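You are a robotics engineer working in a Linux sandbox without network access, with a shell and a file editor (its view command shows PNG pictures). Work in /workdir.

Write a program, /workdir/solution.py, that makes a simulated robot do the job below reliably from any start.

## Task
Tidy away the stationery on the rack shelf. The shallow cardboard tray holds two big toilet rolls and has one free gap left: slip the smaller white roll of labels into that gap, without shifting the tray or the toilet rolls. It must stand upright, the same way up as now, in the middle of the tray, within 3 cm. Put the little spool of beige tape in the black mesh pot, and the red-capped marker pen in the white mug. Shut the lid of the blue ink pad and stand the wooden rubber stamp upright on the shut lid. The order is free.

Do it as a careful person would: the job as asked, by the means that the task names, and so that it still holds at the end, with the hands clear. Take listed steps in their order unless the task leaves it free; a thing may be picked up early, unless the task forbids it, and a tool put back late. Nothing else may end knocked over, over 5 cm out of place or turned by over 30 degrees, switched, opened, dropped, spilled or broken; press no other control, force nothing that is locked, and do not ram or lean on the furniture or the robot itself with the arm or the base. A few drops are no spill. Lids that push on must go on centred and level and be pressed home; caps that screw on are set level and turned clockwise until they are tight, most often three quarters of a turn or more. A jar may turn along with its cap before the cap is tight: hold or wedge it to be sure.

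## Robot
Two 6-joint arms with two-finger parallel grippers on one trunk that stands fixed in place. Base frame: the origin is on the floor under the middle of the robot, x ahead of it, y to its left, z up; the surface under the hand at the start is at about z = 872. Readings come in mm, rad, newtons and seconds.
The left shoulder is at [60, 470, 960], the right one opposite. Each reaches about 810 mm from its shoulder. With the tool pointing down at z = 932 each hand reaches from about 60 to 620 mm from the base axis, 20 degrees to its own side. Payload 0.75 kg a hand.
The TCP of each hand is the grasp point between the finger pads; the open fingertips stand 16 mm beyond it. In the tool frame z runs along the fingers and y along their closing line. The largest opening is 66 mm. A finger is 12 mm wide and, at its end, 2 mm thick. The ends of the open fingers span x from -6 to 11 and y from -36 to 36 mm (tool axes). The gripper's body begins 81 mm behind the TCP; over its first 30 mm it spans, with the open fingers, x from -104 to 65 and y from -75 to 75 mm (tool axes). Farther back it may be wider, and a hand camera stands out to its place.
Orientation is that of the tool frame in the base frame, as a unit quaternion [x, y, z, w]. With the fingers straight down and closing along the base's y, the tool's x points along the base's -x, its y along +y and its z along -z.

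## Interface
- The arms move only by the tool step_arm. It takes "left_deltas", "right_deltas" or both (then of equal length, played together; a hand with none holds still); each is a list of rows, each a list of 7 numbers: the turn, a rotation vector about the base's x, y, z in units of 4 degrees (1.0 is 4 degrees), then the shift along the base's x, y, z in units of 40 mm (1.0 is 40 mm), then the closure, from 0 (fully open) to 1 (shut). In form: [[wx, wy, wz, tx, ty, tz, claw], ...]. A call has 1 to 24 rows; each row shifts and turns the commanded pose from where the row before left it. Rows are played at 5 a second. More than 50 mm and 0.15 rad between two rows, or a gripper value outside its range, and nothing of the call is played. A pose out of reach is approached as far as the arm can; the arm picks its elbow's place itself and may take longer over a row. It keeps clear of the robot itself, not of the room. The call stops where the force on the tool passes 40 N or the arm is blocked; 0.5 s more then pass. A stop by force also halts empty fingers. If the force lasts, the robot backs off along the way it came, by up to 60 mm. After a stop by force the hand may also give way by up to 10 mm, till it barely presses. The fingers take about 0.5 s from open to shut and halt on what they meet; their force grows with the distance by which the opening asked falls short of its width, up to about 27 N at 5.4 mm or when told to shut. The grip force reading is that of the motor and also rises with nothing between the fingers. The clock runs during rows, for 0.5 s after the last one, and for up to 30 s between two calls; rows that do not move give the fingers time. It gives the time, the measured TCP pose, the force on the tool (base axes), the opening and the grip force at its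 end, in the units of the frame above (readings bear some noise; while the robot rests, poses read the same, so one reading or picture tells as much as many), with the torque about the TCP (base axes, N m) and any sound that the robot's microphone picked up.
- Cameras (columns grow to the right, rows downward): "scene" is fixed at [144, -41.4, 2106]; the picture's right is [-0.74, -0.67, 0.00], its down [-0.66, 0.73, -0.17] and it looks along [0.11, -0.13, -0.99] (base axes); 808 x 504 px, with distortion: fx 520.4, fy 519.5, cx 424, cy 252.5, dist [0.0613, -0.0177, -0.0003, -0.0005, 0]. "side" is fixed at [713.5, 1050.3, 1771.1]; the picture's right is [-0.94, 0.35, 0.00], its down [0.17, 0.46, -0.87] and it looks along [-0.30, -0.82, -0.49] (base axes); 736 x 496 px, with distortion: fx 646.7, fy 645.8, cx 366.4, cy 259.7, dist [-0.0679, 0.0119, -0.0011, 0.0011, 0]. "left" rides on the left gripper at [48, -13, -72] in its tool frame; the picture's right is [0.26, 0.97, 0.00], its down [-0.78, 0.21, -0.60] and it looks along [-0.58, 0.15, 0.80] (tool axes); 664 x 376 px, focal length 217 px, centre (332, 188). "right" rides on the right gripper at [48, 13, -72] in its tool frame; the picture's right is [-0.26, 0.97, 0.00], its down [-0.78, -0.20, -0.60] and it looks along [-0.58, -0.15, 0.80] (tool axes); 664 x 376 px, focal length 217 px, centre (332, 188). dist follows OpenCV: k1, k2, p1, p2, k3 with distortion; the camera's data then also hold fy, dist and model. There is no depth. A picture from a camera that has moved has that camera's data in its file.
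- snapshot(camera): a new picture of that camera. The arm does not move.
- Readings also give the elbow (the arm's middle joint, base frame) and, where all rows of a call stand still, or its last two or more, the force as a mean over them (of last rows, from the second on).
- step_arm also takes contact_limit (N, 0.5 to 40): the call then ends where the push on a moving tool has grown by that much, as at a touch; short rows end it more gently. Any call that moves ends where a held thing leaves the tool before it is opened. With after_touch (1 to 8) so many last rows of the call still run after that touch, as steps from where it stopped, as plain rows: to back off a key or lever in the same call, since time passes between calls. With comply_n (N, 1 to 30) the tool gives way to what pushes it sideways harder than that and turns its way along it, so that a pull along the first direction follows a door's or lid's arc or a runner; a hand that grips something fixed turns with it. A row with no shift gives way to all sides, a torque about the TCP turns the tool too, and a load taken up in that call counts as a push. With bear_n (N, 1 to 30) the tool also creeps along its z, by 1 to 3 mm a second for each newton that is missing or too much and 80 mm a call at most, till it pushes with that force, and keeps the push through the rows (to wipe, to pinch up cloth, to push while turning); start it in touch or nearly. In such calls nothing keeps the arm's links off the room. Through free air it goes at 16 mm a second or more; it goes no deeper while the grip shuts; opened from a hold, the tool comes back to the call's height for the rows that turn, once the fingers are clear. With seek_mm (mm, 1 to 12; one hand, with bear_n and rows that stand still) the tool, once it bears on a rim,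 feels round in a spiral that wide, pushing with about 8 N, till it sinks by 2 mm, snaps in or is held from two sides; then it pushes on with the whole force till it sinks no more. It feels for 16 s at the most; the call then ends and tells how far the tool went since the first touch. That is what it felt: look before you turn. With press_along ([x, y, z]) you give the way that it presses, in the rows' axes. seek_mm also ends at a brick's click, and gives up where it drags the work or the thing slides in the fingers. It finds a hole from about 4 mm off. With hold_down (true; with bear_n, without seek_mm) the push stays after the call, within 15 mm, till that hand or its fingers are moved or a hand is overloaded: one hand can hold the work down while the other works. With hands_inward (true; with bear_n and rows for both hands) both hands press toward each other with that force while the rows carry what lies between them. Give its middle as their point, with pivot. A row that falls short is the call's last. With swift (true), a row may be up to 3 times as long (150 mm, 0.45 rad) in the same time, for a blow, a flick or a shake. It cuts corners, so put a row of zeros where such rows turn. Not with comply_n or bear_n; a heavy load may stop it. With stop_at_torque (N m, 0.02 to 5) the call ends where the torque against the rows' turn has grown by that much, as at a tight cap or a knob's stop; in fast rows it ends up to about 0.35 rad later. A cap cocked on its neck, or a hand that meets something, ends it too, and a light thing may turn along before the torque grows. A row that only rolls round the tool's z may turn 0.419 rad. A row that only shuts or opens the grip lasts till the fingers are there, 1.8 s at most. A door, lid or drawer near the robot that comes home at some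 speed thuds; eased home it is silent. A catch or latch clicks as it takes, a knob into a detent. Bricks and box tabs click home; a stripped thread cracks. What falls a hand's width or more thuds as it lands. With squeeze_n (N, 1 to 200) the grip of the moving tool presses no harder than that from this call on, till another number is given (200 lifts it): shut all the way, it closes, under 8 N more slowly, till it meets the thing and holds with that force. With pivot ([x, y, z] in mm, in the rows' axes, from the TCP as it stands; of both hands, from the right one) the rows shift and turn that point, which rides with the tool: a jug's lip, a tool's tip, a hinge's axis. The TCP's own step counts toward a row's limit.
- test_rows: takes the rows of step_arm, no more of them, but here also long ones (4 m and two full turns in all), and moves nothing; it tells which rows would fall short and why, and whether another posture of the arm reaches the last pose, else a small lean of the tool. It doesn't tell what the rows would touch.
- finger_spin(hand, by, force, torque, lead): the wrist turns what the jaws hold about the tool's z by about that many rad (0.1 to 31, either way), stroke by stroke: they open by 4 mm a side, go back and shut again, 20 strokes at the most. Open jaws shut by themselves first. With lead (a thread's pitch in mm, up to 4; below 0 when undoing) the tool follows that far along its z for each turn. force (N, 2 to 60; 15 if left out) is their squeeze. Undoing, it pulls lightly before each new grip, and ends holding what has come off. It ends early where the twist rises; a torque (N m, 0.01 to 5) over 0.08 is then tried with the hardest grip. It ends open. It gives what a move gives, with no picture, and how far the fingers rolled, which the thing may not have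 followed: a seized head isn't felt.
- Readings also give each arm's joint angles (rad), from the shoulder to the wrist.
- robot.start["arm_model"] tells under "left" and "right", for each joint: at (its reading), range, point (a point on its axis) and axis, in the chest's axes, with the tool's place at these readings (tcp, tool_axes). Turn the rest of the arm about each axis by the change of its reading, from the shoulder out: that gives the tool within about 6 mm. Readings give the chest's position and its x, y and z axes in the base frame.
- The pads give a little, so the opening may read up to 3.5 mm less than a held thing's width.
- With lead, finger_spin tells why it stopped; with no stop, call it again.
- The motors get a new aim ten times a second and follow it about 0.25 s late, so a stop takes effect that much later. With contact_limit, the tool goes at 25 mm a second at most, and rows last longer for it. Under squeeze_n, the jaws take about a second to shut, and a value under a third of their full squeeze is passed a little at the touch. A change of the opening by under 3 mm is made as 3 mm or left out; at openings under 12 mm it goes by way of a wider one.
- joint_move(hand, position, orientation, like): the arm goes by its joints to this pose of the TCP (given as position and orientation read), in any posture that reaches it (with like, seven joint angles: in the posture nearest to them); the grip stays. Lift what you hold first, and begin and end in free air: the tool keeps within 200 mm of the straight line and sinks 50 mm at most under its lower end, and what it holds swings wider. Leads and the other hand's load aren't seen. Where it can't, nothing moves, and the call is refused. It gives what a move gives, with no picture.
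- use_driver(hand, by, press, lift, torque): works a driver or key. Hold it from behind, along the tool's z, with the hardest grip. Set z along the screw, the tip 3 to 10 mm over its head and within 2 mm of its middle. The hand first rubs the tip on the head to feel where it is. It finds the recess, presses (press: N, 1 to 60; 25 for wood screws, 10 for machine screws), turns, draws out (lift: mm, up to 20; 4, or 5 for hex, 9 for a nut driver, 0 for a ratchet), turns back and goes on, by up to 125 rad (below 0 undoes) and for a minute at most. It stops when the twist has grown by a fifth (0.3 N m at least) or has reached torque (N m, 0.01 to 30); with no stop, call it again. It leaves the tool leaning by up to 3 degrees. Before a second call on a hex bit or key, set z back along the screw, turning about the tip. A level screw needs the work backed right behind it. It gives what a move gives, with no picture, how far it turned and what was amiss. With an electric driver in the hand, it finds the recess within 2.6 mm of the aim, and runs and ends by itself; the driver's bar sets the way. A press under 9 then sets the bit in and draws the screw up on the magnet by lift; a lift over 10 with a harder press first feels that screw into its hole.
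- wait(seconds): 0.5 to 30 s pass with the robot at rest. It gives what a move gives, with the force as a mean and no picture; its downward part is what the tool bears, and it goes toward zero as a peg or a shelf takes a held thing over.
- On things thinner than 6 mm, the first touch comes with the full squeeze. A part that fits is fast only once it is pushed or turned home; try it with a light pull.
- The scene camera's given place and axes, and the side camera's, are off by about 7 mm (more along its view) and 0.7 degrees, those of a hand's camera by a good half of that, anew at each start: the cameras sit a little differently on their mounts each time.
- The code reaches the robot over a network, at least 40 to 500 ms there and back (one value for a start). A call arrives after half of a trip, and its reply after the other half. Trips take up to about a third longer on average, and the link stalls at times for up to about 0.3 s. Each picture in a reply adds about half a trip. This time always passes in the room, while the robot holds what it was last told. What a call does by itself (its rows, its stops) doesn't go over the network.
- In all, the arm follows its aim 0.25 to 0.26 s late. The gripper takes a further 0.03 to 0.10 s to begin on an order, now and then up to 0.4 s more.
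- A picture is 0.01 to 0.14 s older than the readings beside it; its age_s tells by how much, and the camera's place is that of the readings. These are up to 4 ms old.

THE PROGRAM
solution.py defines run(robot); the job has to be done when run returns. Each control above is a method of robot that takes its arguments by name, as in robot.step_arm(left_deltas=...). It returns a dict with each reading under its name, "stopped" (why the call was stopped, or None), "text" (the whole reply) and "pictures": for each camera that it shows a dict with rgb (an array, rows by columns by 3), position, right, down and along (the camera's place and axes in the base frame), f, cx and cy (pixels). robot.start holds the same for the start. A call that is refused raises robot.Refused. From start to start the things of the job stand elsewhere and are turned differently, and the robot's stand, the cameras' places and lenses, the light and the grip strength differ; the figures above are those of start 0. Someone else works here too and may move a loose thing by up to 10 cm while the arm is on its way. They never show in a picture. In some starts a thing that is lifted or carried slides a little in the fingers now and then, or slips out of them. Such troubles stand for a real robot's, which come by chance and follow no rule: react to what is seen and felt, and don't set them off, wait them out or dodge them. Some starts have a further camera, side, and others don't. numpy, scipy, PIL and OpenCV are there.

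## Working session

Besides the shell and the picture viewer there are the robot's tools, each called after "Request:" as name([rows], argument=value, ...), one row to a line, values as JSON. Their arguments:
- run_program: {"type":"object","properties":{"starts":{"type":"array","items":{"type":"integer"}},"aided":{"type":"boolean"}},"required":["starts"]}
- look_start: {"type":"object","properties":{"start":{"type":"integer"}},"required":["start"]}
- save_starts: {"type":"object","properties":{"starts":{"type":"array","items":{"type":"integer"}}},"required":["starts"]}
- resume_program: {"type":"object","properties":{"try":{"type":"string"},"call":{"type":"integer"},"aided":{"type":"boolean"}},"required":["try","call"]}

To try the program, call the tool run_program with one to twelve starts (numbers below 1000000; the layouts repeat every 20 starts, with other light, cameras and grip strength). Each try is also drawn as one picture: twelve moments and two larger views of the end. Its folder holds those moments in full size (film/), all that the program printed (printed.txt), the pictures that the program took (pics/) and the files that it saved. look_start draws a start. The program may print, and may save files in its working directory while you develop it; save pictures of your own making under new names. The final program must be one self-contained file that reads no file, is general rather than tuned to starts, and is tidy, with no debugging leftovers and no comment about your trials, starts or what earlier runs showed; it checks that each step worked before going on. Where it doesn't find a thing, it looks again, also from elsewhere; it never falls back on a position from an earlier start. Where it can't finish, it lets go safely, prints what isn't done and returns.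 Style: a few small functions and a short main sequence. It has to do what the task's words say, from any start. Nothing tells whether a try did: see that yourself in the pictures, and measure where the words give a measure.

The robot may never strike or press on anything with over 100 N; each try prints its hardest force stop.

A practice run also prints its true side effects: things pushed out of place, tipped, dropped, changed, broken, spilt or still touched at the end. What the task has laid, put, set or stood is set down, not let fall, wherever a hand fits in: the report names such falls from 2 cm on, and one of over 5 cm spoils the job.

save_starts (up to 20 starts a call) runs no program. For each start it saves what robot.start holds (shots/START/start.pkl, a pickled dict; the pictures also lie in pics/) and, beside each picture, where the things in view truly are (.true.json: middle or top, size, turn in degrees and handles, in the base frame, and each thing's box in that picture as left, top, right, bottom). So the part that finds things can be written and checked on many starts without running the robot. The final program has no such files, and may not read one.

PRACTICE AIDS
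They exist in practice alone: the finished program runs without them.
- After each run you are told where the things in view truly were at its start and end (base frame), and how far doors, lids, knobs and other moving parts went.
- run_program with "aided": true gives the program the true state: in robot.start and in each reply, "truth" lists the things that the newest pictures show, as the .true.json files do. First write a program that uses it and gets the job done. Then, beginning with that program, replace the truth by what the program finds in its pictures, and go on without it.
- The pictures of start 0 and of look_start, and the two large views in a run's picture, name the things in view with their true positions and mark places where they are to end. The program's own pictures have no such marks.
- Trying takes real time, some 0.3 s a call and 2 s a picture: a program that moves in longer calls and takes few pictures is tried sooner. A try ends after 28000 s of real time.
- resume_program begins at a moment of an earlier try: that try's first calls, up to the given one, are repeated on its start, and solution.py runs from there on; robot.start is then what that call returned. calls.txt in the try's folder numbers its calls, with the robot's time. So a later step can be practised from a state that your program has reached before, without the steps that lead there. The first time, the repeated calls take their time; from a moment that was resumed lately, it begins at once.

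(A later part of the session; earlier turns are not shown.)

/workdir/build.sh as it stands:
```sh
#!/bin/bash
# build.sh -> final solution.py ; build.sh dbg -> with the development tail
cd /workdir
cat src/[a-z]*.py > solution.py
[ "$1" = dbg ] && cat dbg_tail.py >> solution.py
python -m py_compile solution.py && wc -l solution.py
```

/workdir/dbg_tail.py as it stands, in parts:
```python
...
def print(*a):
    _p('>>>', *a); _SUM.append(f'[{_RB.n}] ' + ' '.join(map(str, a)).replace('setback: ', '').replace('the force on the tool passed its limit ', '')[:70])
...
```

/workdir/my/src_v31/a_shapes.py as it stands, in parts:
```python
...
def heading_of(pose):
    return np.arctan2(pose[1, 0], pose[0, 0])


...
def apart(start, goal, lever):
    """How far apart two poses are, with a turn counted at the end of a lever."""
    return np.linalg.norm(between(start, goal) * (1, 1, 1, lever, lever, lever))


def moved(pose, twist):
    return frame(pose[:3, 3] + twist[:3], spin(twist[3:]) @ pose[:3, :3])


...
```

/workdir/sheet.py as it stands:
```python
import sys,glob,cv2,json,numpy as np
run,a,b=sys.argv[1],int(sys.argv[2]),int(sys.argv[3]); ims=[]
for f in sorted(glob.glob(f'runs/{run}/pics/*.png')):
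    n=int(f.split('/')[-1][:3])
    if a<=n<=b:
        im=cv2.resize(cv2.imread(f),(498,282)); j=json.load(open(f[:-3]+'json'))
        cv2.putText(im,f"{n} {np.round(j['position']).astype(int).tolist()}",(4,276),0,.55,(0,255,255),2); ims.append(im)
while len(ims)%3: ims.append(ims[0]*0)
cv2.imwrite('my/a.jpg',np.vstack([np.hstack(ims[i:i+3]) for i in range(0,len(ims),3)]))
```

```bash
cd /workdir && cat src/e_world.py
```

```text
# ---------------------------------------------------------------- the things on the shelf

class World:
    """The arms and the things, and what the pictures have told about them."""

    FOUND, HINTED, KEPT = 0.76, 0.62, 0.55
    FIT_NOISE = np.diag(np.square([0.3, 0.3, 0.6, 0.3 * DEG, 0.3 * DEG, 0.3 * DEG]))
    HELD = (2, 2, 2, 4, 4, 4)
    LEVELS = (0, 4, 17, 102)
    LOOKOUTS = ((440, -290), (280, -280), (280, -70), (420, -90), (300, -520), (490, -540), (310, 130), (430, 130),
                (200, 40), (200, -200), (210, -420), (230, -660), (400, -660), (560, -400), (520, -140))

    def __init__(self, robot):
        self.belief, self.view = Filter(), None
        self.arms = self.right, self.left = Arm(robot, 'right', self.belief), Arm(robot, 'left', self.belief)
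        self.working, self.full_sweeps = self.right, 0
        self.rolls = [toilet_roll(), toilet_roll()]
        self.labels, self.tape, self.pot, self.mug = label_roll(), tape_spool(), pen_pot(), mug()
        self.pen, self.stamp, self.pad = marker_pen(), rubber_stamp(), ink_pad()
        self.tray, self.rack, self.pad_place = cardboard_tray(), rack(), None
        self.things = [*self.rolls, self.pad, self.labels, self.mug, self.pot, self.tape, self.pen, self.stamp]
        for thing in self.things:
            thing.slot = self.belief.add(np.zeros((6, 6)))

    def pose(self, thing):
        if thing is self.tray:
            a, b = sorted((self.pose(roll)[:3, 3] for roll in self.rolls), key=lambda place: place[1])
            return frame((a + b) / 2, about_z(np.arctan2(b[1] - a[1], b[0] - a[0])))
        pose = moved(thing.base, self.belief.mean[thing.slot])
        return thing.holder.pose() @ pose if thing.holder else pose

    def expect(self, thing, pose, sigma, holder=None):
        """Start afresh on a thing's pose, given in the holder's frame if it has one."""
        thing.base, thing.holder, thing.missing = pose, holder, False
        self.belief.fade(thing.slot, 0, np.multiply(sigma, (1, 1, 1, DEG, DEG, DEG)))

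    def doubt(self, thing, sigma):
        """Allow for a thing having been nudged."""
        turn = sigma * DEG if thing.key else 0
        self.belief.cov[thing.slot, thing.slot] += np.diag(np.square([sigma, sigma, 0, 0, 0, turn]))

    def scene(self, without=(), seen_from=np.eye(4)):
        known = [thing for thing in self.things if not thing.missing]
        known += [self.tray] if all(roll.base is not None for roll in self.rolls) else []
        return [(thing, np.linalg.inv(seen_from) @ self.pose(thing)) for thing in known if thing not in without]

    def outline(self, thing, camera):
        return Outline(self.view, thing, np.linalg.inv(camera) @ self.pose(thing), self.scene([thing], camera))

    def fit(self, arm, thing, start, least, in_view):
        """Fit a thing from the pose `start` on. A fit with the support and the share in view asked is taken in,
        and these two are returned."""
        def relative():
            return np.linalg.inv(arm.camera()) @ self.pose(thing)
        jacobian = self.belief.jacobian(relative, (arm.offsets, arm.drift, arm.mount, thing.slot))
        spread = jacobian @ self.belief.cov @ jacobian.T + self.FIT_NOISE
        others = self.scene([thing], arm.camera())
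        twist, information = fit_outline(self.view, thing, relative(), spread, others, start)
        (support,), (share,) = Outline(self.view, thing, moved(relative(), twist), others).support()
        if support < least * thing.clarity or share < in_view or twist @ np.linalg.solve(spread, twist) > 30:
            return None
        self.belief.update(jacobian, spread, twist, information)
        return support / thing.clarity, share

    def track(self, arm, thing, shifts):
        """Look for a thing at small shifts from where it is expected."""
        camera = arm.camera()
        shifts = shifts @ camera[:3, :3]
        support, share = self.outline(thing, camera).support(shifts)
        best = shifts[np.argmax(support * (share > 0.25) - 0.004 * np.linalg.norm(shifts, axis=1))]
        return bool(self.fit(arm, thing, shifted(np.linalg.inv(camera) @ self.pose(thing), best), self.KEPT, 0.25))

    def free_spots(self, thing, area):
        """Patches of the places in an area where a thing could rest: on the shelf or, once moved, on other things."""
        others = [(other, np.linalg.inv(pose)) for other, pose in self.scene([thing])
                  if not other.holder and not (other is self.tray and thing in self.rolls)]

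        def clearance(points, things):
            return np.min([np.full(len(points), 99), *(other.distance(placed(to, points)) for other, to in things)], 0)
        steps = box(np.arange(-22.5, 23, 3), np.arange(-22.5, 23, 3), [0])
        levels = SHELF + np.array(self.LEVELS if thing.handled else [0])
        for tile in box(*(np.arange(low + 24, high + 24, 48) for low, high in area.T), levels):
            spots = tile + steps
            if tile[2] > SHELF:
                spots = spots[clearance(spots - 2.5 * UP, [pair for pair in others if not pair[0].hollow]) < 0]
            if len(spots):
                spots = spots[(clearance(spots + 9 * UP, others) > 3) & (clearance(spots + 2 * UP, others) > 0)]
            if len(spots):
                yield spots

    def candidates(self, arm, thing, patches, rest, yaws):
        """The best supported poses of a thing on patches of places."""
        to_camera, found = np.linalg.inv(arm.camera()), []
        others = self.scene([thing], arm.camera())
        for spots in patches:
            keys = placed(to_camera, spots + placed(rest, (thing.key or thing.parts[0].centre[2]) * UP))
            tints, keep = (values[0] for values in self.view.at(self.view.pixels(keys)[None]))
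            keep &= np.linalg.norm(keys, axis=1) < 480
            if thing.key:
                keep &= likeness(tints - tint(STEEL), thing.parts[0].tint - tint(STEEL)) > 0.8
            for yaw in yaws if keep.any() else ():
                pose = to_camera @ frame(spots.mean(0), about_z(yaw)) @ rest
                shifts = (spots[keep] - spots.mean(0)) @ to_camera[:3, :3].T
                support, share = Outline(self.view, thing, pose, others).support(shifts, 2.5)
                scores = support * np.clip(share / 0.3 - 1.2, 0, 1)
                found.append((scores.max(), shifted(pose, shifts[scores.argmax()])))
        return [pose for score, pose in sorted(found, key=lambda item: -item[0])[:3] if score > 0.35 * thing.clarity]

    def search(self, arm, thing, radius=None):
        """Look for a thing all over the shelf, or within a radius of its last place, and take the best fit.

        A tilted pose has to fit clearly better than an upright one. Doubtful fits are kept as hints."""
        def state():
            return thing.parts, thing.base, thing.missing, self.belief.mean.copy(), self.belief.cov.copy()
        before, fits, known = state(), [(0, state())], thing.base is not None
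        last = self.pose(thing) if known else np.eye(4)
        unmoved = [] if thing.missing else [np.linalg.inv(arm.camera()) @ last]
        patches = list(self.free_spots(thing, last[:2, 3] + [[-radius], [radius]] if radius else WORK_AREA))
        for parts, rest, yaws in thing.rests if known else thing.rests[:1]:
            thing.parts = parts
            sigma = (50, 50, 0.3, 0.1, 0.1, 30 if thing.key else 0) if rest[2, 2] == 1 else (50, 50, 5, 10, 10, 30)
            for pose in unmoved + self.candidates(arm, thing, patches, rest, heading_of(last) + np.array(yaws) * DEG):
                thing.parts = parts
                self.expect(thing, arm.camera() @ pose, sigma)
                support, share = self.fit(arm, thing, pose, self.HINTED, 0.4) or (0, 0)
                if support > self.FOUND and share > 0.6:
                    fits.append((support - 0.1 * (min(rest[2, 2], self.pose(thing)[2, 2]) < 0.9999), state()))
                elif support:
                    thing.hints.append((support * min(share, 0.7), parts, self.pose(thing), sigma))
                thing.parts, thing.base, thing.missing, self.belief.mean[:], self.belief.cov[:] = before
        support, best = max(fits, key=lambda fit: fit[0])
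        thing.parts, thing.base, thing.missing, self.belief.mean[:], self.belief.cov[:] = best
        return support > 0

    def pose_in_hand(self, arm):
        """The load's pose in the tool frame. The pen, held by one end, may have swung down in the fingers;
        its red ends and its outline tell, as long as it is carried high in the light."""
        held, lens, rated = np.linalg.inv(arm.grasp()), arm.lens(), []
        if arm.load is not self.pen or min((self.pose(self.pen) @ end)[2, 3] for end in PEN_ENDS) < SHELF + 100:
            return held
        slant = np.arctan2(*(placed(held, self.pen.parts[1].centre) - PADS)[::2])
        slides = box(range(-10, 11, 2), (-1, 1), range(-12, 13, 4))
        for swing in np.arange(min(-0.87 - slant, -0.1), max(0.87 - slant, 0.1), 0.05):
            pose = np.linalg.inv(lens) @ frame(PADS, about_y(swing)) @ shifted(held, -PADS)
            shifts, outline = slides @ about_y(slant + swing).T @ lens[:3, :3], Outline(self.view, self.pen, pose)
            support, share = outline.support(shifts)
            scores = red_shown(self.view, self.pen, pose, shifts) + 3 * outline.size * share * support
            scores -= slides ** 2 @ (0.3, 0, 0.1)
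            rated.append((scores.max() + 60, held) if abs(swing) < 0.12 else
                         (scores.max(), lens @ shifted(pose, shifts[scores.argmax()])))
        return max(rated, key=lambda item: item[0])[1]

    def look(self, arm):
        """Take a picture. Returns the things that it shows, and those that it should show but does not."""
        self.view, shown, absent = arm.view(), [], []
        span = np.arange(-12, 12.1, 1.5)
        if arm.calibrations < 3 and arm.opening > arm.WIDE - 1:
            arm.calibrations += self.track(arm, arm.fingers, box(span, span, span))
        self.view.cover([placed(np.linalg.inv(arm.lens()), hull) for hull in finger_hulls(arm.opening)])
        if arm.load:
            self.expect(arm.load, self.pose_in_hand(arm), self.HELD, arm)
        for thing in sorted(self.things, key=lambda thing: (thing.missing, not thing.holder)):
            if thing.stowed or thing.holder not in (None, arm):
                continue
            if thing.missing:
                shown += [thing] if self.search(arm, thing) else []
                continue
            (support,), (share,) = self.outline(thing, arm.camera()).support()
            shifts = box(span[::2], span[::2], span[::2]) if thing.holder else box(span, span, [0])
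            if share > 0.25 and self.track(arm, thing, shifts):
                shown.append(thing)
            elif share > 0.4 and not thing.holder:
                if self.search(arm, thing, 140):
                    shown.append(thing)
                elif support < 0.25 * thing.clarity:
                    absent.append(thing)
        if self.pad_place is None and self.pad in shown:
            self.pad_place = self.pose(self.pad)
        return shown, absent

    def watch(self, arm, thing, planned):
        """Look, and give up an approach if the thing is no longer where the plan has it.

        If it is missed again at a place where it has since been found, the view is to blame."""
        self.doubt(thing, 1)
        absent, place = self.look(arm)[1], planned[:3, 3]
        if thing in absent and all(np.linalg.norm(place - earlier) > 12 for earlier in thing.missed_at):
            thing.missed_at.append(place)
            raise Setback(f'the {thing.name} is not to be seen')
        if apart(planned, self.pose(thing), 60) > 16:
            raise Setback(f'the {thing.name} has moved')

    def distance(self, arm, thing):
        return np.linalg.norm(self.pose(thing)[:3, 3] - arm.chain.shoulder)

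    def use(self, arm):
        """Make room for an arm by sending the other one home."""
        if arm is not self.working:
            self.working.travel(self.working.home)
        self.working = arm
        return arm

    def sweep(self, things):
        """Look from place after place until none of the things is missing; at last, go by the best hints."""
        places, slant = np.array(self.LOOKOUTS), (0.25, -0.25, 0.7)[self.full_sweeps % 3]
        for thing in things:
            thing.hints.clear()
        if things[0].base is not None:
            places = places[np.argsort(np.linalg.norm(places + (20, 0) - self.pose(things[0])[:2, 3], axis=1))]
        for x, y in places:
            if not any(thing.missing for thing in things):
                return
            arm = self.use(self.left if y > 0 else self.right)
            arm.travel(frame((x, y, SHELF + 245), tool_axes(-slant if y > 0 else slant)))
            self.look(arm)
        self.full_sweeps += 1
        for thing in things:
            if thing.missing and thing.hints:
                _, thing.parts, pose, sigma = max(thing.hints, key=lambda hint: hint[0])
                self.expect(thing, pose, sigma)
        if any(thing.missing for thing in things):
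            raise Lost('not found: ' + ', '.join(thing.name for thing in things if thing.missing))

    def viewpoints(self, arm, thing):
        """Poses from which the hand's camera has a close and free view of a thing, the best first."""
        place, rated = self.pose(thing)[:3, 3], []
        self.view.cover([placed(np.linalg.inv(arm.lens()), hull) for hull in finger_hulls(arm.opening)])
        x, y, _ = place - arm.chain.shoulder
        held = arm.load and np.linalg.inv(arm.lens()) @ np.linalg.inv(arm.grasp())
        for turn, shift in product((0, -0.7, 0.7), box((-60, -20, 20, 60), (-70, 0, 70), (170, 205))):
            axes = tool_axes(np.arctan2(y, x) + turn)
            pose = arm.aloft(frame(place + axes @ shift * (1, 1, -1), axes))
            camera, joints = pose @ arm.lens(), arm.solve(pose)
            others = self.scene([thing, arm.load], camera) + ([(arm.load, held)] if arm.load else [])
            relative = np.linalg.inv(camera) @ self.pose(thing)
            share = Outline(self.view, thing, relative, others).support()[1][0]
            slant = np.hypot(*(camera[:2, 3] - place[:2]))
            if abs(pose[1, 3] + 115) < 585 and (joints == joints.clip(*Chain.RANGE)).all():
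                rated.append((share - slant / 700 - 0.02 * np.abs(joints - arm.joints).sum(), pose))
        return [pose for _, pose in sorted(rated, key=lambda item: -item[0])]

    def inspect(self, thing, skip=0):
        """Make sure of a thing's place by a look from close by, passing over the `skip` best viewpoints.

        Returns the arm that looked."""
        self.doubt(thing, 4)
        for choice in (0, 5, 12, 0):
            self.sweep([thing])
            arm = self.use(min(self.arms, key=lambda arm: (not arm.load, self.distance(arm, thing))))
            poses = self.viewpoints(arm, thing)
            if poses:
                arm.travel(poses[min(choice + skip, len(poses) - 1)])
                if thing in self.look(arm)[0]:
                    return arm
            thing.missing = choice > 0
        raise Setback(f'no clear view of the {thing.name}')

    def reconsider(self, thing):
        """Look from close by, and weigh afresh all the ways in which a thing may have come to rest."""
        arm = self.inspect(thing)
        self.search(arm, thing, 95)
        return arm
```

```bash
cd /workdir && python sheet.py 055_start277 112 166
```

```text
(no output)
```

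View /workdir/my/a.jpg

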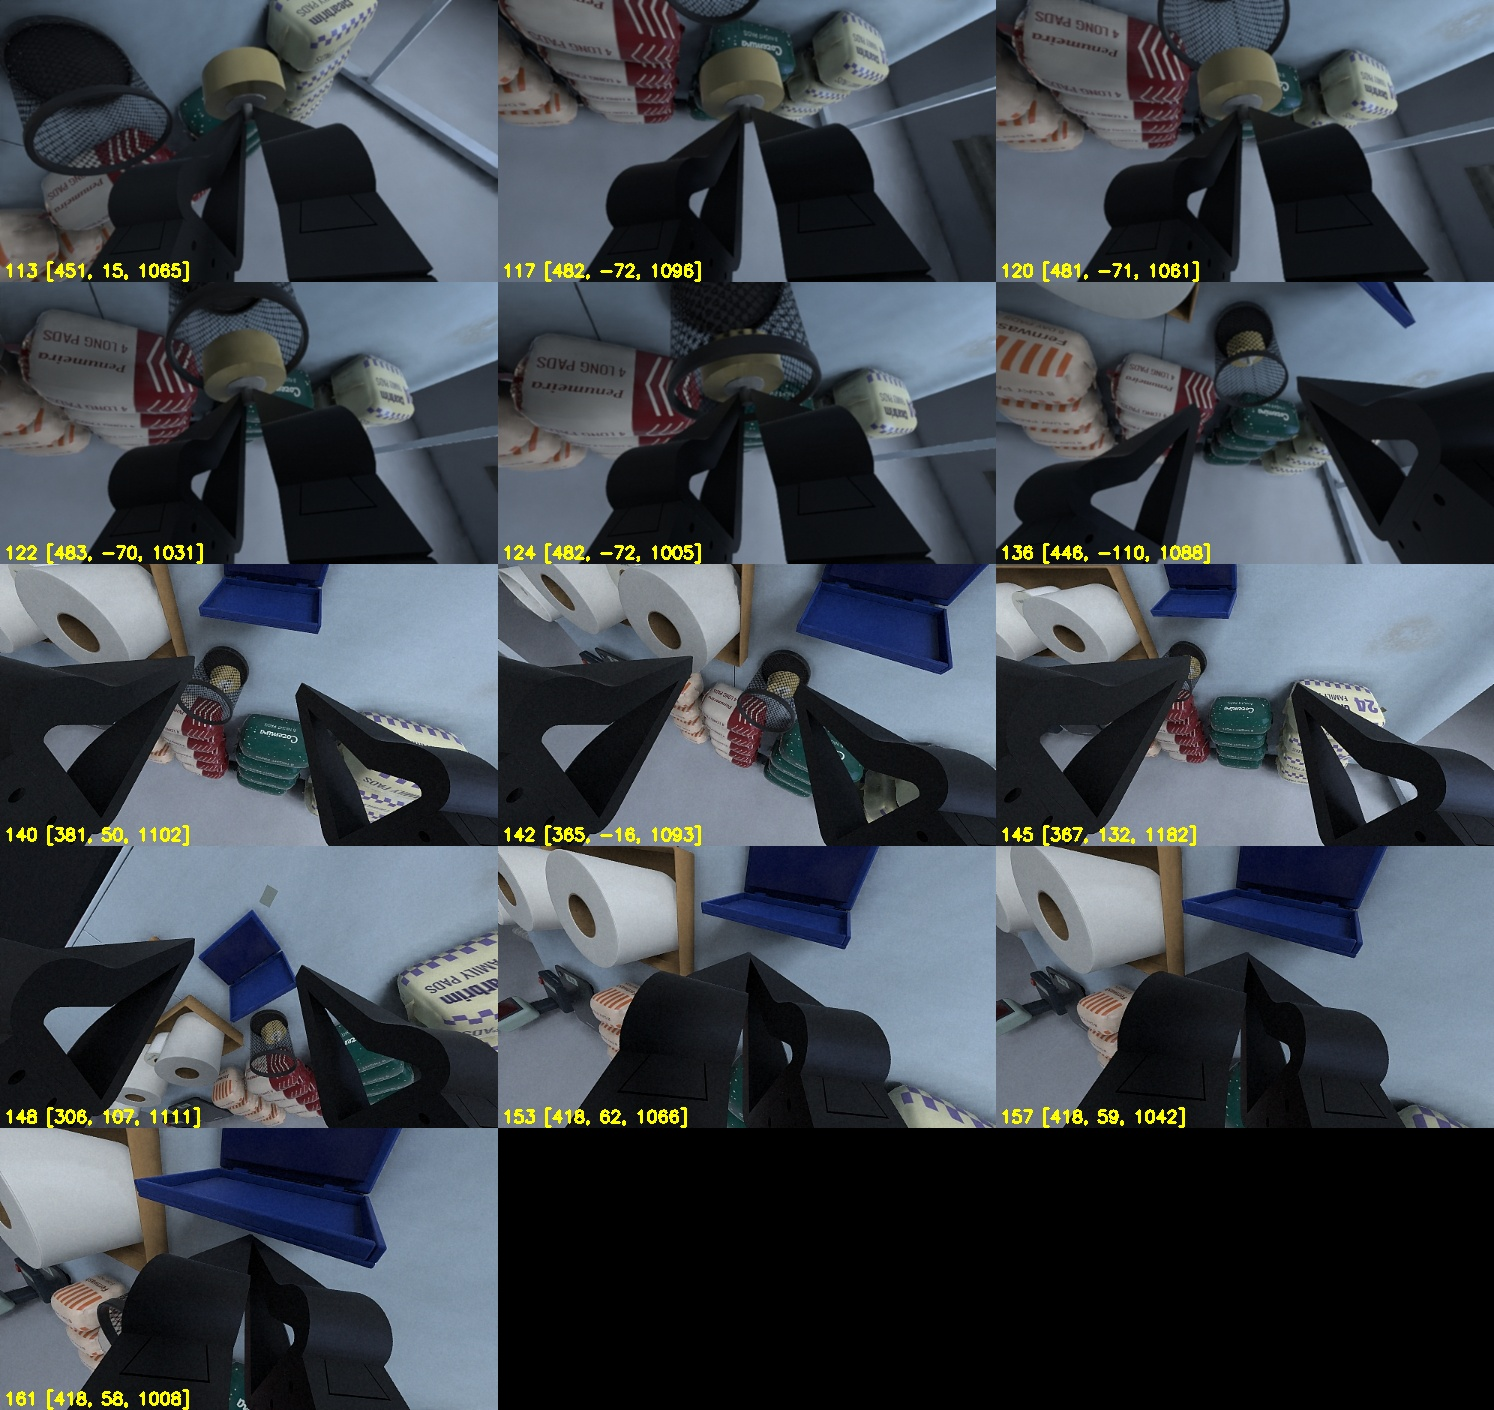

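```bash
cd /workdir && python sheet.py 055_start277 162 225; cat dbg_tail.py
```

```text
# ======================= development only =======================
import pickle as _pk, time as _tm, builtins as _bi
np.set_printoptions(precision=1, suppress=True, linewidth=220)
_LOG, _FOCUS, _SUM, _LOOKS = [], [], [], []
_F = open('dbg.txt', 'w')
def _p(*a): _bi.print(*a, file=_F, flush=True)
def print(*a):
    _p('>>>', *a); _SUM.append(f'[{_RB.n}] ' + ' '.join(map(str, a)).replace('setback: ', '').replace('the force on the tool passed its limit ', '')[:70])
_NAMES = {'label roll': 'label roll', 'tape spool': 'tape roll on its spool', 'mesh pot': 'pen pot', 'mug': 'mug', 'marker pen': 'marker pen', 'stamp': 'rubber stamp', 'ink pad': 'ink pad', 'toilet roll': 'toilet roll'}
class _Rob:
    def __init__(s, r): s.r = r; s.start = r.start; s.Refused = r.Refused; s.n = 0; s.truth = None; s.t = 0
    def step_arm(s, **k):
        s.n += 1; r = s.r.step_arm(**k); s.t = r['time']; s.last = r
        _LOG.append(('step', k, r))
        extra = [l for l in r['text'].split('\n') if not l.startswith(('time', 'left_', 'right_', 'chest', 'left joints', 'right joints', 'truth', 'stops so far'))]
        if extra: _p(f'   [{s.n}] t={s.t}', ' | '.join(extra)[:260])
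        return r
    def snapshot(s, camera):
        s.n += 1; r = s.r.snapshot(camera=camera); s.truth = r.get('truth'); s.pic = r['pictures'][camera]
        _LOG.append(('snap', camera, r)); return r
def _overlay(w, arm, shown):
    im = np.ascontiguousarray(arm.robot.pic['rgb'][:, :, ::-1]); v = w.view
    for t, p in w.scene((), arm.camera()):
        o = Outline(v, t, p, w.scene([t], arm.camera()))
        if len(o.points):
            for u in v.pixels(o.points):
                if abs(u).max() < 3000: cv2.circle(im, tuple(np.round(u).astype(int)), 0, (0, 255, 0) if t in shown else (0, 0, 255), -1)
    cv2.putText(im, str(arm.robot.n), (4, 370), 0, .7, (0, 255, 255), 2)
    cv2.imwrite(f'ov_{arm.robot.n:03d}.jpg', im, [cv2.IMWRITE_JPEG_QUALITY, 92])
_look = World.look
def look(w, arm):
    t0 = _tm.time(); shown, absent = _look(w, arm); rb = arm.robot; out = []
    for t in shown + absent:
        sup, sh = w.outline(t, arm.camera()).support()
        out.append(f"{'' if t in shown else '!'}{t.name[:4]} {sup[0]:.2f}/{sh[0]:.1f}".replace('0.', '.') + (f'@{lid_angle(w)}' if t is w.pad else ''))
    _p(f'[{rb.n}] {arm.side[0]}{arm.calibrations} {arm.pose()[:3,3].round()} w{arm.opening:.0f} {_tm.time()-t0:.0f}s:', ' '.join(out))
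    out = []
    for t in _FOCUS if rb.truth else ():
        c = [x for x in rb.truth if x['name'] == _NAMES[t.name]]
        if c and t.base is not None:
            P = w.pose(t); mid = placed(P, {'marker pen': (43.8, 0, 9), 'stamp': (0, 0, 39), 'tape spool': (0, 0, 21), 'label roll': (0, 0, 26), 'mesh pot': (0, 0, 49), 'mug': (0, 0, 47), 'ink pad': (0, 0, 7), 'toilet roll': (0, 0, 53)}[t.name])
            c = min(c, key=lambda x: np.linalg.norm(x['centre'] - mid)); ce = np.array(c['centre'])
            if t.name == 'mug': ce = ce - about_z(c['yaw'] * DEG)[:, 0] * 19
            out.append(f"{t.name[:4]} {ce.round()} tilt {c.get('tilt')}/{np.degrees(np.arccos(min(P[2,2],1))):.0f} err {mid-ce}")
    if out: _p('        T', ' | '.join(out))
    _LOOKS.append(dict(n=rb.n,side=arm.side,joints=[a.joints.copy() for a in w.arms],opening=arm.opening,load=arm.load and w.things.index(arm.load),mean=w.belief.mean.copy(),cov=w.belief.cov.copy(),
      things=[(t.base,t.holder and t.holder.side,t.missing,t.stowed,t.handled,[r[0] is t.parts for r in t.rests].index(True)) for t in w.things]))
    _overlay(w, arm, shown); return shown, absent
World.look = look
_choose = Errand.choose
def choose(s):
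    _FOCUS[:] = [s.thing, s.target]; t0 = _tm.time(); arm, g, v = _choose(s); P = s.world.pose(s.thing) @ g
    _p(f'== {s.thing.name}: {arm.side} tool z {(P[:3,2]*100).round()} q {np.degrees(arm.solve(P)).round()} ({_tm.time()-t0:.0f}s)'); return arm, g, v
Errand.choose = choose
_min = minimise
def minimise(c, b, *a):
    f, x = _min(c, b, *a); _p(f'      plan {f:.1f}', x.round(2).tolist()); return f, x
_grip = Arm.grip
def grip(s, o, **k):
    _grip(s, o, **k); _p(f"   [{s.robot.n}] grip {o} -> {s.opening}")
Arm.grip = grip
_settle = Arm.settle
def settle(s, g, *a):
    n = s.robot.n; _settle(s, g, *a); _p(f"   [{s.robot.n}] settle x{s.robot.n-n} err {between(s.chain.within_reach(g), s.pose())[:3]} F{np.round(s.robot.last[s.side+'_wrist_force'])}")
Arm.settle = settle
_area = View.area
def area(s, c, col):
    a = _area(s, c, col); _p(f'      area {a:.0f}'); return a
View.area = area
_run = run
def _mode(rb):
    import os
    if not os.path.exists('/workdir/my/mode.py'): return _run(rb)
    exec(open('/workdir/my/mode.py').read(), globals()); mode(rb)
def run(robot):
    global _RB
    _RB = _Rob(robot); t0 = _tm.time()
    try: _mode(_RB)
    finally:
        _bi.print('; '.join(_SUM)[-700:], '| real', round(_tm.time() - t0))
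        _pk.dump((robot.start, _LOG), open('log.pkl', 'wb')); _pk.dump(_LOOKS, open('looks.pkl', 'wb'))
```

View /workdir/my/a.jpg

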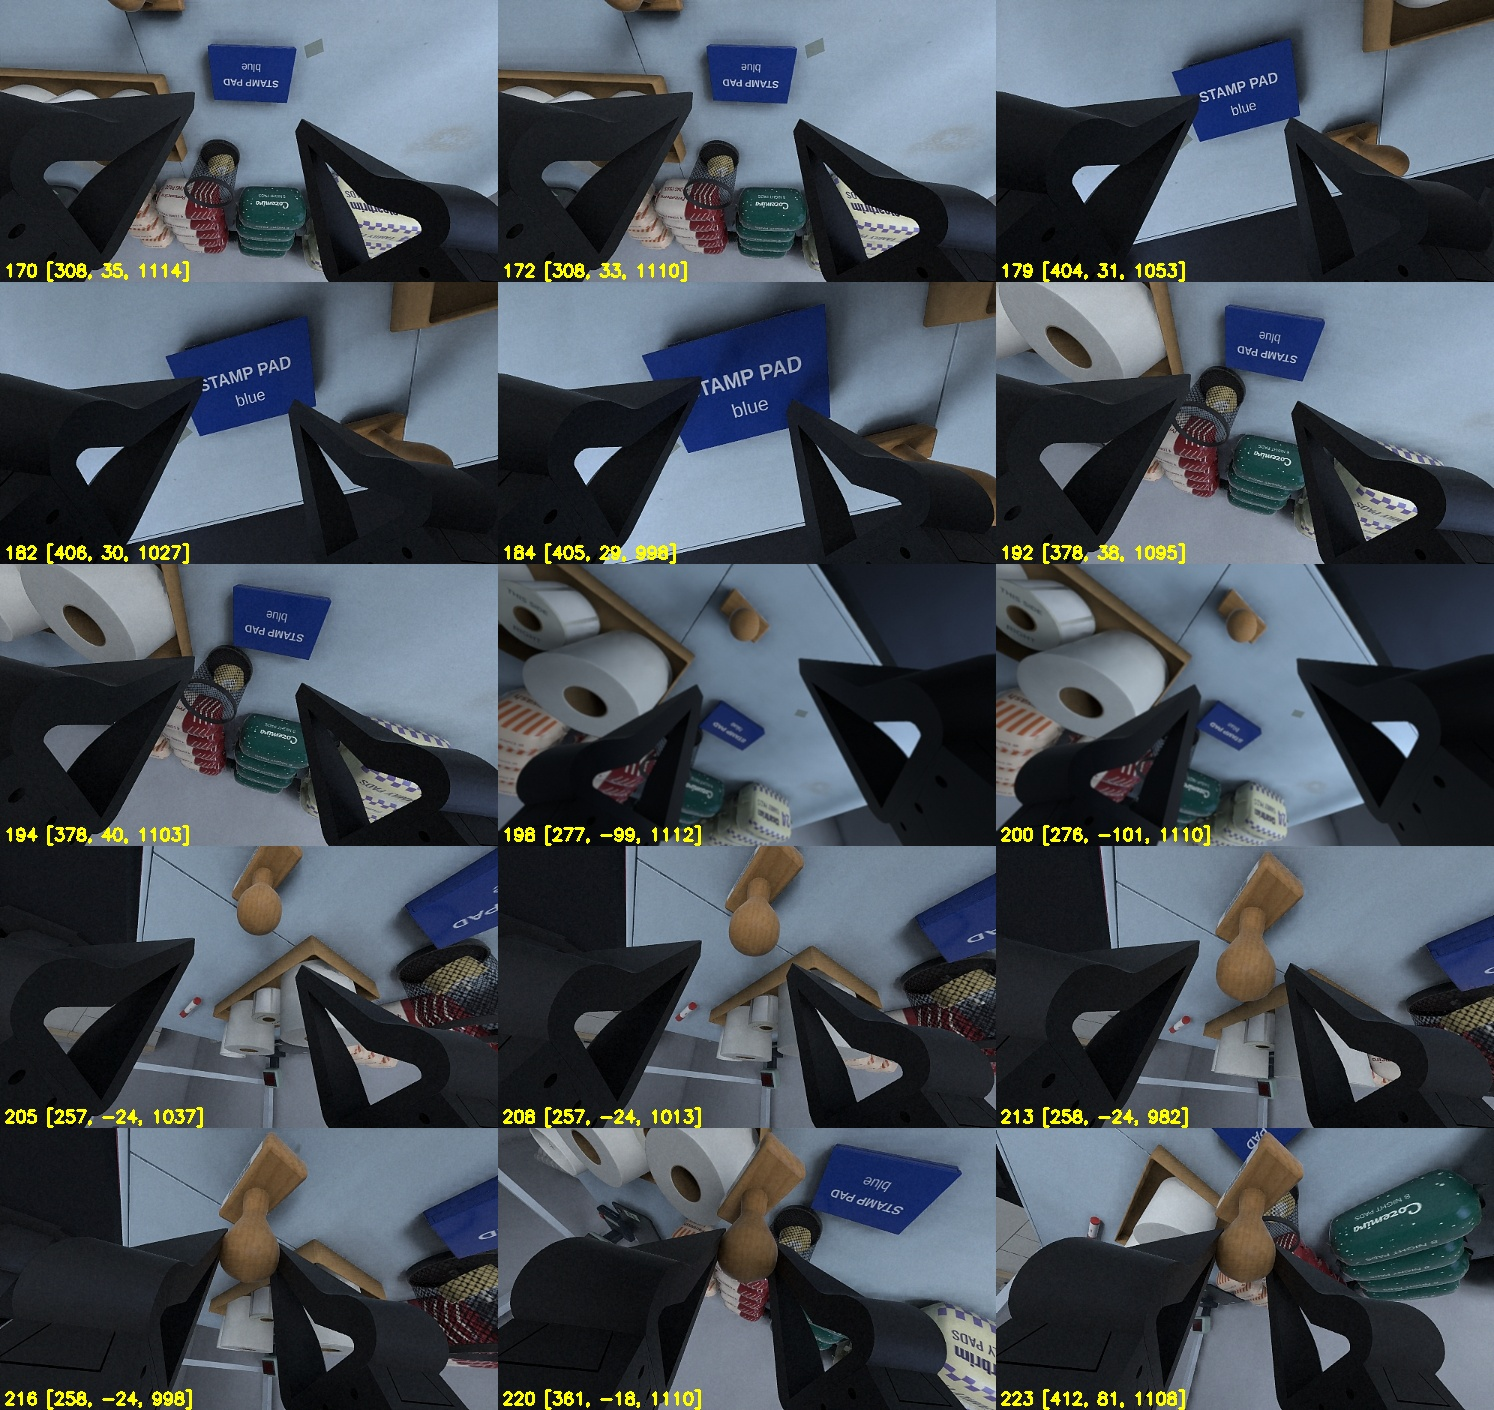

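```bash
cd /workdir && export OMP_NUM_THREADS=1 && cat > my/padfirst.py <<'E'
import sys,glob,pickle,numpy as np
sys.path.insert(0,'/workdir/my'); import final_v32 as S
for f in sorted(sum([glob.glob(p) for p in sys.argv[1:]],[])):
    L=pickle.load(open(f,'rb')); out=[]; last=None
    for l in L:
        base,holder,missing,stowed,handled,rest=l['things'][2]
        if base is None or missing: continue
        n=len(l['mean']); sl=slice(n-9*6+12,n-9*6+18); P=S.moved(base,l['mean'][sl])
        if last is None or S.apart(last,P,60)>22: out.append(f"[{l['n']}] {P[:2,3].round()} {np.degrees(S.heading_of(P)):.0f} r{rest}")
        last=P
    if len(out)>1: print(f.split('/')[1],*out)
print('done')
E
python my/padfirst.py 'runs/04[5-9]_*/looks.pkl' 'runs/05[0-3]_*/looks.pkl'; ls -d runs/04[5-9]_*/looks.pkl runs/05[0-3]_*/looks.pkl | wc -l; ./build.sh dbg
```

```text
046_start104 [8] [421.  76.] 51 r0 [51] [417.  66.] -25 r2 [91] [434.  66.] 51 r2 [110] [411.  56.] -27 r3 [149] [433.  66.] 51 r2
046_start105 [15] [365.  69.] -157 r0 [53] [364.  71.] -84 r2 [74] [368.  56.] -158 r2 [78] [354.  90.] -158 r3 [91] [365.  71.] 180 r2
046_start107 [6] [463.  56.] -38 r0 [44] [419. 165.] -37 r3 [63] [452.  71.] -37 r2
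046_start109 [15] [351.  39.] -151 r0 [54] [353.  41.] -124 r2 [75] [352.  38.] -153 r2
046_start111 [8] [514. 136.] 112 r0 [67] [514. 160.] -172 r3 [84] [457. 238.] -173 r3 [103] [497. 161.] 169 r2 [122] [522. 136.] 111 r2
046_start112 [8] [474. 111.] -175 r0 [45] [429. 200.] -175 r3 [63] [477. 113.] -174 r2
046_start116 [8] [424.  91.] -101 r0 [51] [397. 183.] -101 r3 [70] [414. 111.] -107 r2
046_start117 [6] [386.  30.] -90 r0 [47] [359. 140.] -90 r3 [65] [374.  83.] -90 r2 [99] [381.  34.] -89 r1
047_start104 [8] [421.  76.] 51 r0 [42] [421.  74.] -20 r2
047_start105 [15] [365.  69.] -157 r0 [53] [366.  69.] -96 r2 [72] [363.  75.] -156 r2
047_start106 [6] [365.  24.] 11 r0 [44] [362.  27.] -46 r2 [65] [366.  14.] 11 r2
047_start111 [8] [514. 136.] 112 r0 [53] [514. 130.] 177 r2 [57] [515. 152.] 177 r0 [70] [514. 136.] 112 r2 [79] [516. 162.] 175 r3 [121] [514. 136.] 112 r2
047_start115 [6] [354.  70.] -155 r0 [45] [351.  74.] -93 r2 [63] [351.  79.] -154 r2
047_start117 [6] [386.  30.] -90 r0 [44] [360. 136.] -90 r3 [62] [375.  81.] -91 r2 [97] [381.  35.] -90 r1
048_start104 [8] [421.  76.] 51 r0 [44] [414.  66.] -25 r2 [83] [425.  76.] 50 r2
048_start111 [8] [514. 136.] 112 r0 [48] [515. 145.] -176 r2 [69] [516. 146.] 112 r2 [86] [538. 155.] 112 r0
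049_start109 [15] [351.  39.] -151 r0 [57] [351.  40.] -124 r6 [79] [353.  46.] -154 r6 [96] [423.  68.] -168 r6
050_start103 [15] [376. 125.] -104 r0 [50] [354. 178.] -94 r1 [64] [381. 126.] -103 r1
050_start109 [15] [351.  39.] -151 r0 [52] [328. 102.] -132 r1 [66] [350.  42.] -151 r1
051_start104 [8] [421.  76.] 51 r0 [44] [390. 138.] 91 r1 [108] [425.  76.] 58 r1
051_start109 [15] [351.  39.] -151 r0 [35] [351. 101.] -157 r12 [56] [354.  39.] -125 r6 [89] [319. 106.] -105 r1 [151] [351.  39.] -151 r1
051_start111 [8] [515. 136.] 112 r0 [49] [473. 192.] 121 r1 [195] [513. 147.] 115 r1
051_start112 [8] [474. 112.] -175 r0 [42] [436. 169.] -154 r1 [176] [475. 112.] -173 r1
done
48
1509 solution.py
```

Request:
run_program(starts=[277], aided=false)

```text
start 277: the program ran to its end; ended at 512 s after 215 calls; force stops 0; side effects: none; picture: runs/056_start277/film.png
truly, at the start (base frame, mm): label roll middle [330.0, -280.0, 898.0], turned -90.0 degrees; delivery tray top [470.0, -250.0, 876.0], turned -90.0 degrees; tape roll on its spool middle [320.0, -180.0, 893.0], turned -90.0 degrees; pen pot middle [550.0, -30.0, 921.0], turned -90.0 degrees; marker pen middle [340.0, -450.0, 881.0], turned -90.0 degrees; mug middle [510.0, -508.0, 919.0], turned -90.0 degrees; ink pad lid middle [433.0, 30.0, 916.0], turned to 100.2 degrees (shut 0.0, open 180.0); rubber stamp middle [300.0, -80.0, 911.0], turned -90.0 degrees; ink pad middle [384.0, 30.0, 879.0], turned -90.0 degrees; toilet roll middle [470.0, -340.0, 925.0], turned -90.0 degrees; toilet roll middle [470.0, -160.0, 925.0], turned -90.0 degrees; cardboard tray middle [470.0, -250.0, 887.0], turned -90.0 degrees; family pad pack middle [619.0, 285.0, 924.0], turned -93.0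 degrees
truly, at the end (base frame, mm): label roll middle [454.0, -250.0, 902.0], turned -80.0 degrees; delivery tray top [470.0, -250.0, 876.0], turned -90.0 degrees; tape roll on its spool middle [552.0, -39.0, 896.0], turned -30.0 degrees; pen pot middle [550.0, -30.0, 921.0], turned -90.0 degrees; marker pen middle [517.0, -471.0, 946.0], turned -111.0 degrees; mug middle [510.0, -508.0, 919.0], turned -90.0 degrees; ink pad lid middle [384.0, 30.0, 887.0], turned to -0.0 degrees (shut 0.0, open 180.0); rubber stamp middle [385.0, 32.0, 928.0], turned -92.0 degrees; ink pad middle [384.0, 30.0, 879.0], turned -90.0 degrees; toilet roll middle [470.0, -340.0, 925.0], turned -90.0 degrees; cardboard tray middle [470.0, -250.0, 887.0], turned -90.0 degrees; toilet roll middle [470.0, -160.0, 925.0], turned -90.0 degrees; family pad pack middle [619.0, 285.0, 924.0], turned -93.0 degrees
truly, parts that move: ink pad lid turns from 0 (shut) to 180 (open) degrees: 100.2 at the start, -0 to 100.2 on the way, -0 at the end; bench scale tare button slides from 0 (shut) to 2 (open) mm: -0 at the start, -0 to -0 on the way, -0 at the end
[215] all done | real 383
```

```bash
cd /workdir && python sheet.py 055_start277 1 30; cat runs/055_start277/pics/002_right.json | head -c 900; echo; cat src/d_arm.py; sed -n 1,14p runs/056_start277/dbg.txt | cut -c1-200; head -30 runs/055_start277/calls.txt | tr '\n' ';'
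```

```text
{"position": [388.6, -290.1, 1192.9], "right": [0.0094, 0.9999, 0.009], "down": [0.803, -0.0128, 0.596], "along": [0.596, 0.0016, -0.803], "f": 216.9, "cx": 332.0, "cy": 188.0, "age_s": 0.025}


class Arm:
    """An arm that is asked for true poses: it allows for its joints' offsets and dead bands."""

    OFFSETS = np.array([1.5, 1.5, 2, 4, 4, 4]) * DEG
    DRIFT = np.array([2, 2, 2, 0.35 * DEG, 0.35 * DEG, 0.35 * DEG])
    MOUNT = np.array([4, 4, 4, 0.3 * DEG, 0.3 * DEG, 0.3 * DEG])
    WIDE, ALOFT = 66.0, SHELF + 125

    def __init__(self, robot, side, belief):
        self.robot, self.side, self.belief = robot, side, belief
        model, chest = robot.start['arm_model'][side], np.array(robot.start['chest position'])
        self.chain = Chain(model, chest)
        tool = frame(chest + model['tcp'], Rotation.from_matrix(np.transpose(model['tool_axes'])).as_matrix())
        self.nominal_mount = np.linalg.inv(tool) @ camera_pose(robot.start['pictures'][side])
        self.home = frame(self.chain.shoulder + (230, 0, 190), tool_axes(0))
        self.joints, self.opening = self.chain.joints(tool), robot.start[side + '_grip_width']
        self.wind_up, self.closure, self.calibrations, self.load = np.zeros(6), 0.0, 0, None
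        self.offsets = belief.add(self.offset_spread())
        self.drift, self.mount = belief.add(np.diag(self.DRIFT ** 2)), belief.add(np.diag(self.MOUNT ** 2))
        hulls = finger_hulls(self.opening)
        self.fingers = Thing('fingers', [Part(c, INK, lined=i < 2) for i, c in enumerate(hulls[:4])], 1.1)
        self.fingers.base, self.fingers.slot, self.fingers.holder = np.eye(4), belief.add(np.zeros((6, 6))), self

    def offset_spread(self):
        """The joints may be off by degrees, but in such a way that the TCP stays within millimetres."""
        working = np.array([0, 0.4, 1.2, 0, 1.5, 0])
        levers = np.array([between(self.chain.pose(working), self.chain.pose(working + step))[:3] / 1e-3
                           for step in 1e-3 * np.eye(6)])
        return np.linalg.inv(np.diag(self.OFFSETS ** -2) + levers @ levers.T / 4 ** 2)

    def pose(self, joints=None):
        joints = self.joints if joints is None else joints
        return moved(self.chain.pose(joints + self.belief.mean[self.offsets]), self.belief.mean[self.drift])

    def solve(self, pose):
        return self.chain.joints(moved(pose, -self.belief.mean[self.drift])) - self.belief.mean[self.offsets]

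    def lens(self):
        """The camera's pose in the tool frame."""
        return moved(self.nominal_mount, self.belief.mean[self.mount])

    def camera(self):
        return self.pose() @ self.lens()

    def grasp(self):
        """The tool's pose in the frame of the thing that it holds."""
        return np.linalg.inv(moved(self.load.base, self.belief.mean[self.load.slot]))

    def note(self, reading):
        """Take in a new reading of the tool's pose."""
        self.belief.fade(self.drift, np.exp(-apart(self.chain.pose(self.joints), reading, 150) / 250), self.DRIFT)
        self.joints = self.chain.joints(reading)

    def view(self):
        picture = self.robot.snapshot(camera=self.side)['pictures'][self.side]
        self.note(camera_pose(picture) @ np.linalg.inv(self.nominal_mount))
        return View(picture)

    def play(self, rows, **options):
        for first in range(0, len(rows), 24):
            try:
                reply = self.robot.step_arm(**{self.side + '_deltas': rows[first:first + 24]}, **options)
            except self.robot.Refused as refusal:
                raise Setback(refusal) from None
            axes = Rotation.from_quat(reply[self.side + '_orientation']).as_matrix()
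            self.note(frame(reply[self.side + '_position'], axes))
            self.opening = reply[self.side + '_grip_width']
            if reply['stopped']:
                self.wind_up = np.zeros(6)
            if self.load and self.closure == 1 and self.opening < 2.5:
                lost, self.load = self.load, None
                lost.base, lost.holder, lost.missing = self.pose() @ lost.base, None, True
                raise Setback(f'the {lost.name} has slipped out of the fingers')
            if reply['stopped']:
                raise Setback(reply['stopped'])

    def follow(self, poses):
        """Pass through poses; each joint's command leads it by its dead band."""
        rows, aim = [], self.chain.pose(self.joints + self.wind_up)
        targets = np.array([self.solve(pose) for pose in poses])
        changes = np.diff([self.joints, *targets], axis=0)
        if np.abs(changes).max() > 1:
            raise Setback('the way would flip the wrist')
        for joints, change in zip(targets, changes):
            low, high = self.chain.dead_band(joints)
            self.wind_up = np.clip(self.wind_up + change * (high - low) / (0.08 * DEG), low, high)
            twist = between(aim, self.chain.pose(joints + self.wind_up))
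            count = int(max(np.linalg.norm(twist[:3]) / 42, np.linalg.norm(twist[3:]) / 0.14)) + 1
            rows += count * [[*(twist[3:] / (4 * DEG * count)), *(twist[:3] / (40 * count)), self.closure]]
            aim = moved(aim, twist)
        self.play(rows + [[0, 0, 0, 0, 0, 0, self.closure]])

    def grip(self, opening):
        """Set the fingers; a stop by force halts them, so they are then told again."""
        self.closure = 1 - opening / self.WIDE
        rows = 2 * [[0, 0, 0, 0, 0, 0, self.closure]]
        if not succeeds(self.play, rows):
            self.play(rows)

    def line(self, goal, pace=20):
        """Go straight, by `pace` mm a row."""
        start = self.pose()
        twist, count = between(start, goal), int(apart(start, goal, 150) / pace) + 1
        self.follow([self.chain.within_reach(moved(start, twist * (k + 1) / count)) for k in range(count)])

    def settle(self, goal, pace=20, tolerance=1.3, limits=(10, 5, 5)):
        """Go straight, then take up what the joints' friction has left, more gently after an overshoot.

        A move that falls short by its limit has met something. A stretched arm is less exact."""
        aim = goal
        for limit in limits:
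            way = unit(between(self.pose(), aim)[:3])
            self.line(aim, pace)
            miss, short = between(self.pose(), goal)[:3], between(self.pose(), aim)[:3] @ way
            exactness = np.sin(min(self.joints[2] + Chain.BEND[2], np.pi / 2))
            if np.linalg.norm(miss) * exactness < tolerance:
                break
            if short * exactness > limit:
                raise Setback('something holds the hand up')
            aim = goal if short > 0 else shifted(goal, -0.3 * miss)

    def land(self, goal):
        """Come down to a pose; the last millimetres are the most exact when they are gone separately."""
        self.settle(shifted(goal, 15 * UP), 20, 2)
        self.line(shifted(goal, 6 * UP), 6)
        self.settle(goal, 4)

    def aloft(self, pose):
        """The pose, raised till hand and load pass over everything on the shelf, even if the load swings down."""
        points = [*finger_hulls(self.opening), box((-113, 61), (-28, 28), [-90]), box((-37, 29), (-75, 75), [-70])]
        load = placed(np.linalg.inv(self.grasp()), np.vstack(self.load.hulls())) if self.load else PADS[None]
        points, swing = np.vstack([*points, load]), np.linalg.norm((load - PADS)[:, ::2], axis=1).max()
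        for _ in range(3):
            lowest = min(placed(pose, points)[:, 2].min(), placed(pose, PADS)[2] - swing + 15)
            pose = self.chain.within_reach(shifted(pose, max(self.ALOFT - lowest, 0) * UP))
        return pose

    def travel(self, goal):
        """Rise, then swing over to the place above the goal."""
        if self.aloft(self.pose())[2, 3] > self.pose()[2, 3] + 8:
            self.line(self.aloft(self.pose()))
        end = self.solve(self.aloft(goal))
        count = int(np.abs((end - self.joints) / (0.06, 0.07, 0.1, 0.12, 0.12, 0.13)).max() + 0.9)
        if count:
            self.follow([self.aloft(self.pose(joints)) for joints in np.linspace(self.joints, end, count + 1)[1:]])

    def withdraw(self):
        """Rise clear of everything and open the fingers wide."""
        self.travel(self.pose())
        if self.closure:
            self.grip(self.WIDE)

    def back_off(self):
        """Let go of whatever the fingers may have caught, and only then withdraw."""
        if self.closure == 1:
            succeeds(self.grip, self.opening + 12)
        for _ in range(2):
            if succeeds(self.withdraw):
                break
[2] r1 [ 440. -289. 1122.] w66 5s: toil .84/1.0 toil .79/.7 mug .58/1.0
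[4] r2 [ 280. -283. 1118.] w66 6s: toil .80/.8 toil .61/.6 labe .72/1.0 tape .85/.9 mark .81/1.0 stam .87/1.0
[6] r3 [ 278.  -67. 1118.] w66 4s: toil .59/.3 toil .66/.5 labe .81/1.0 mug .58/.4 tape .92/1.0 mark .78/1.0 stam .88/1.0 mesh .64/1.0
[8] r3 [ 422.  -91. 1116.] w66 3s: toil .85/.6 toil .81/1.0 mesh .64/1.0 ink  .72/.6@100
[10] r3 [ 453. -332. 1078.] w66 1s: toil .85/1.0 toil .76/.3 mug .61/.5 mark .74/1.0
[12] r3 [ 448. -159. 1077.] w66 1s: toil .73/.7 toil .79/1.0 ink  .53/.3@100 labe .63/.4 mug .63/.3 mesh .79/.3 mark .72/.9
[14] r3 [ 350. -281. 1079.] w66 1s: toil .76/1.0 toil .64/.3 ink  .59/.3@100 labe .79/1.0 tape .83/.6 mark .79/1.0
[15] r3 [ 349. -281. 1078.] w66 1s: toil .76/1.0 toil .64/.3 ink  .58/.3@100 labe .79/1.0 tape .83/.6 mark .79/1.0
      plan 36.4 [-3.06]
      plan 33.8 [-1.39]
== label roll: right tool z [  -0.    0. -100.] q [ 36.  -3. 120.   0.  64. 125.] (2s)
[18] r3 [ 308. -285.  990.] w66 1s: labe .79/1.0 mark .76/1.0
   [19] grip 38 -> 38.0
[21] r3 [ 309. -282.  955.] w38 1s: labe .74/.8 mark .73/.6
1 2.2 s step_arm;2 2.7 s snapshot;3 11.4 s step_arm;4 11.9 s snapshot;5 20.1 s step_arm;6 20.6 s snapshot;7 29.6 s step_arm;8 30.0 s snapshot;9 33.2 s step_arm;10 33.7 s snapshot;11 38.6 s step_arm;12 39.0 s snapshot;13 40.1 s snapshot;14 46.0 s step_arm;15 47.8 s step_arm;16 48.3 s snapshot;17 50.1 s step_arm;18 51.6 s step_arm;19 52.1 s snapshot;20 55.5 s step_arm;21 58.0 s step_arm;22 61.8 s step_arm;23 62.2 s snapshot;24 65.3 s step_arm;25 65.8 s snapshot;26 71.4 s step_arm;27 71.9 s snapshot;28 73.8 s step_arm;29 74.3 s snapshot;30 75.4 s snapshot;
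```

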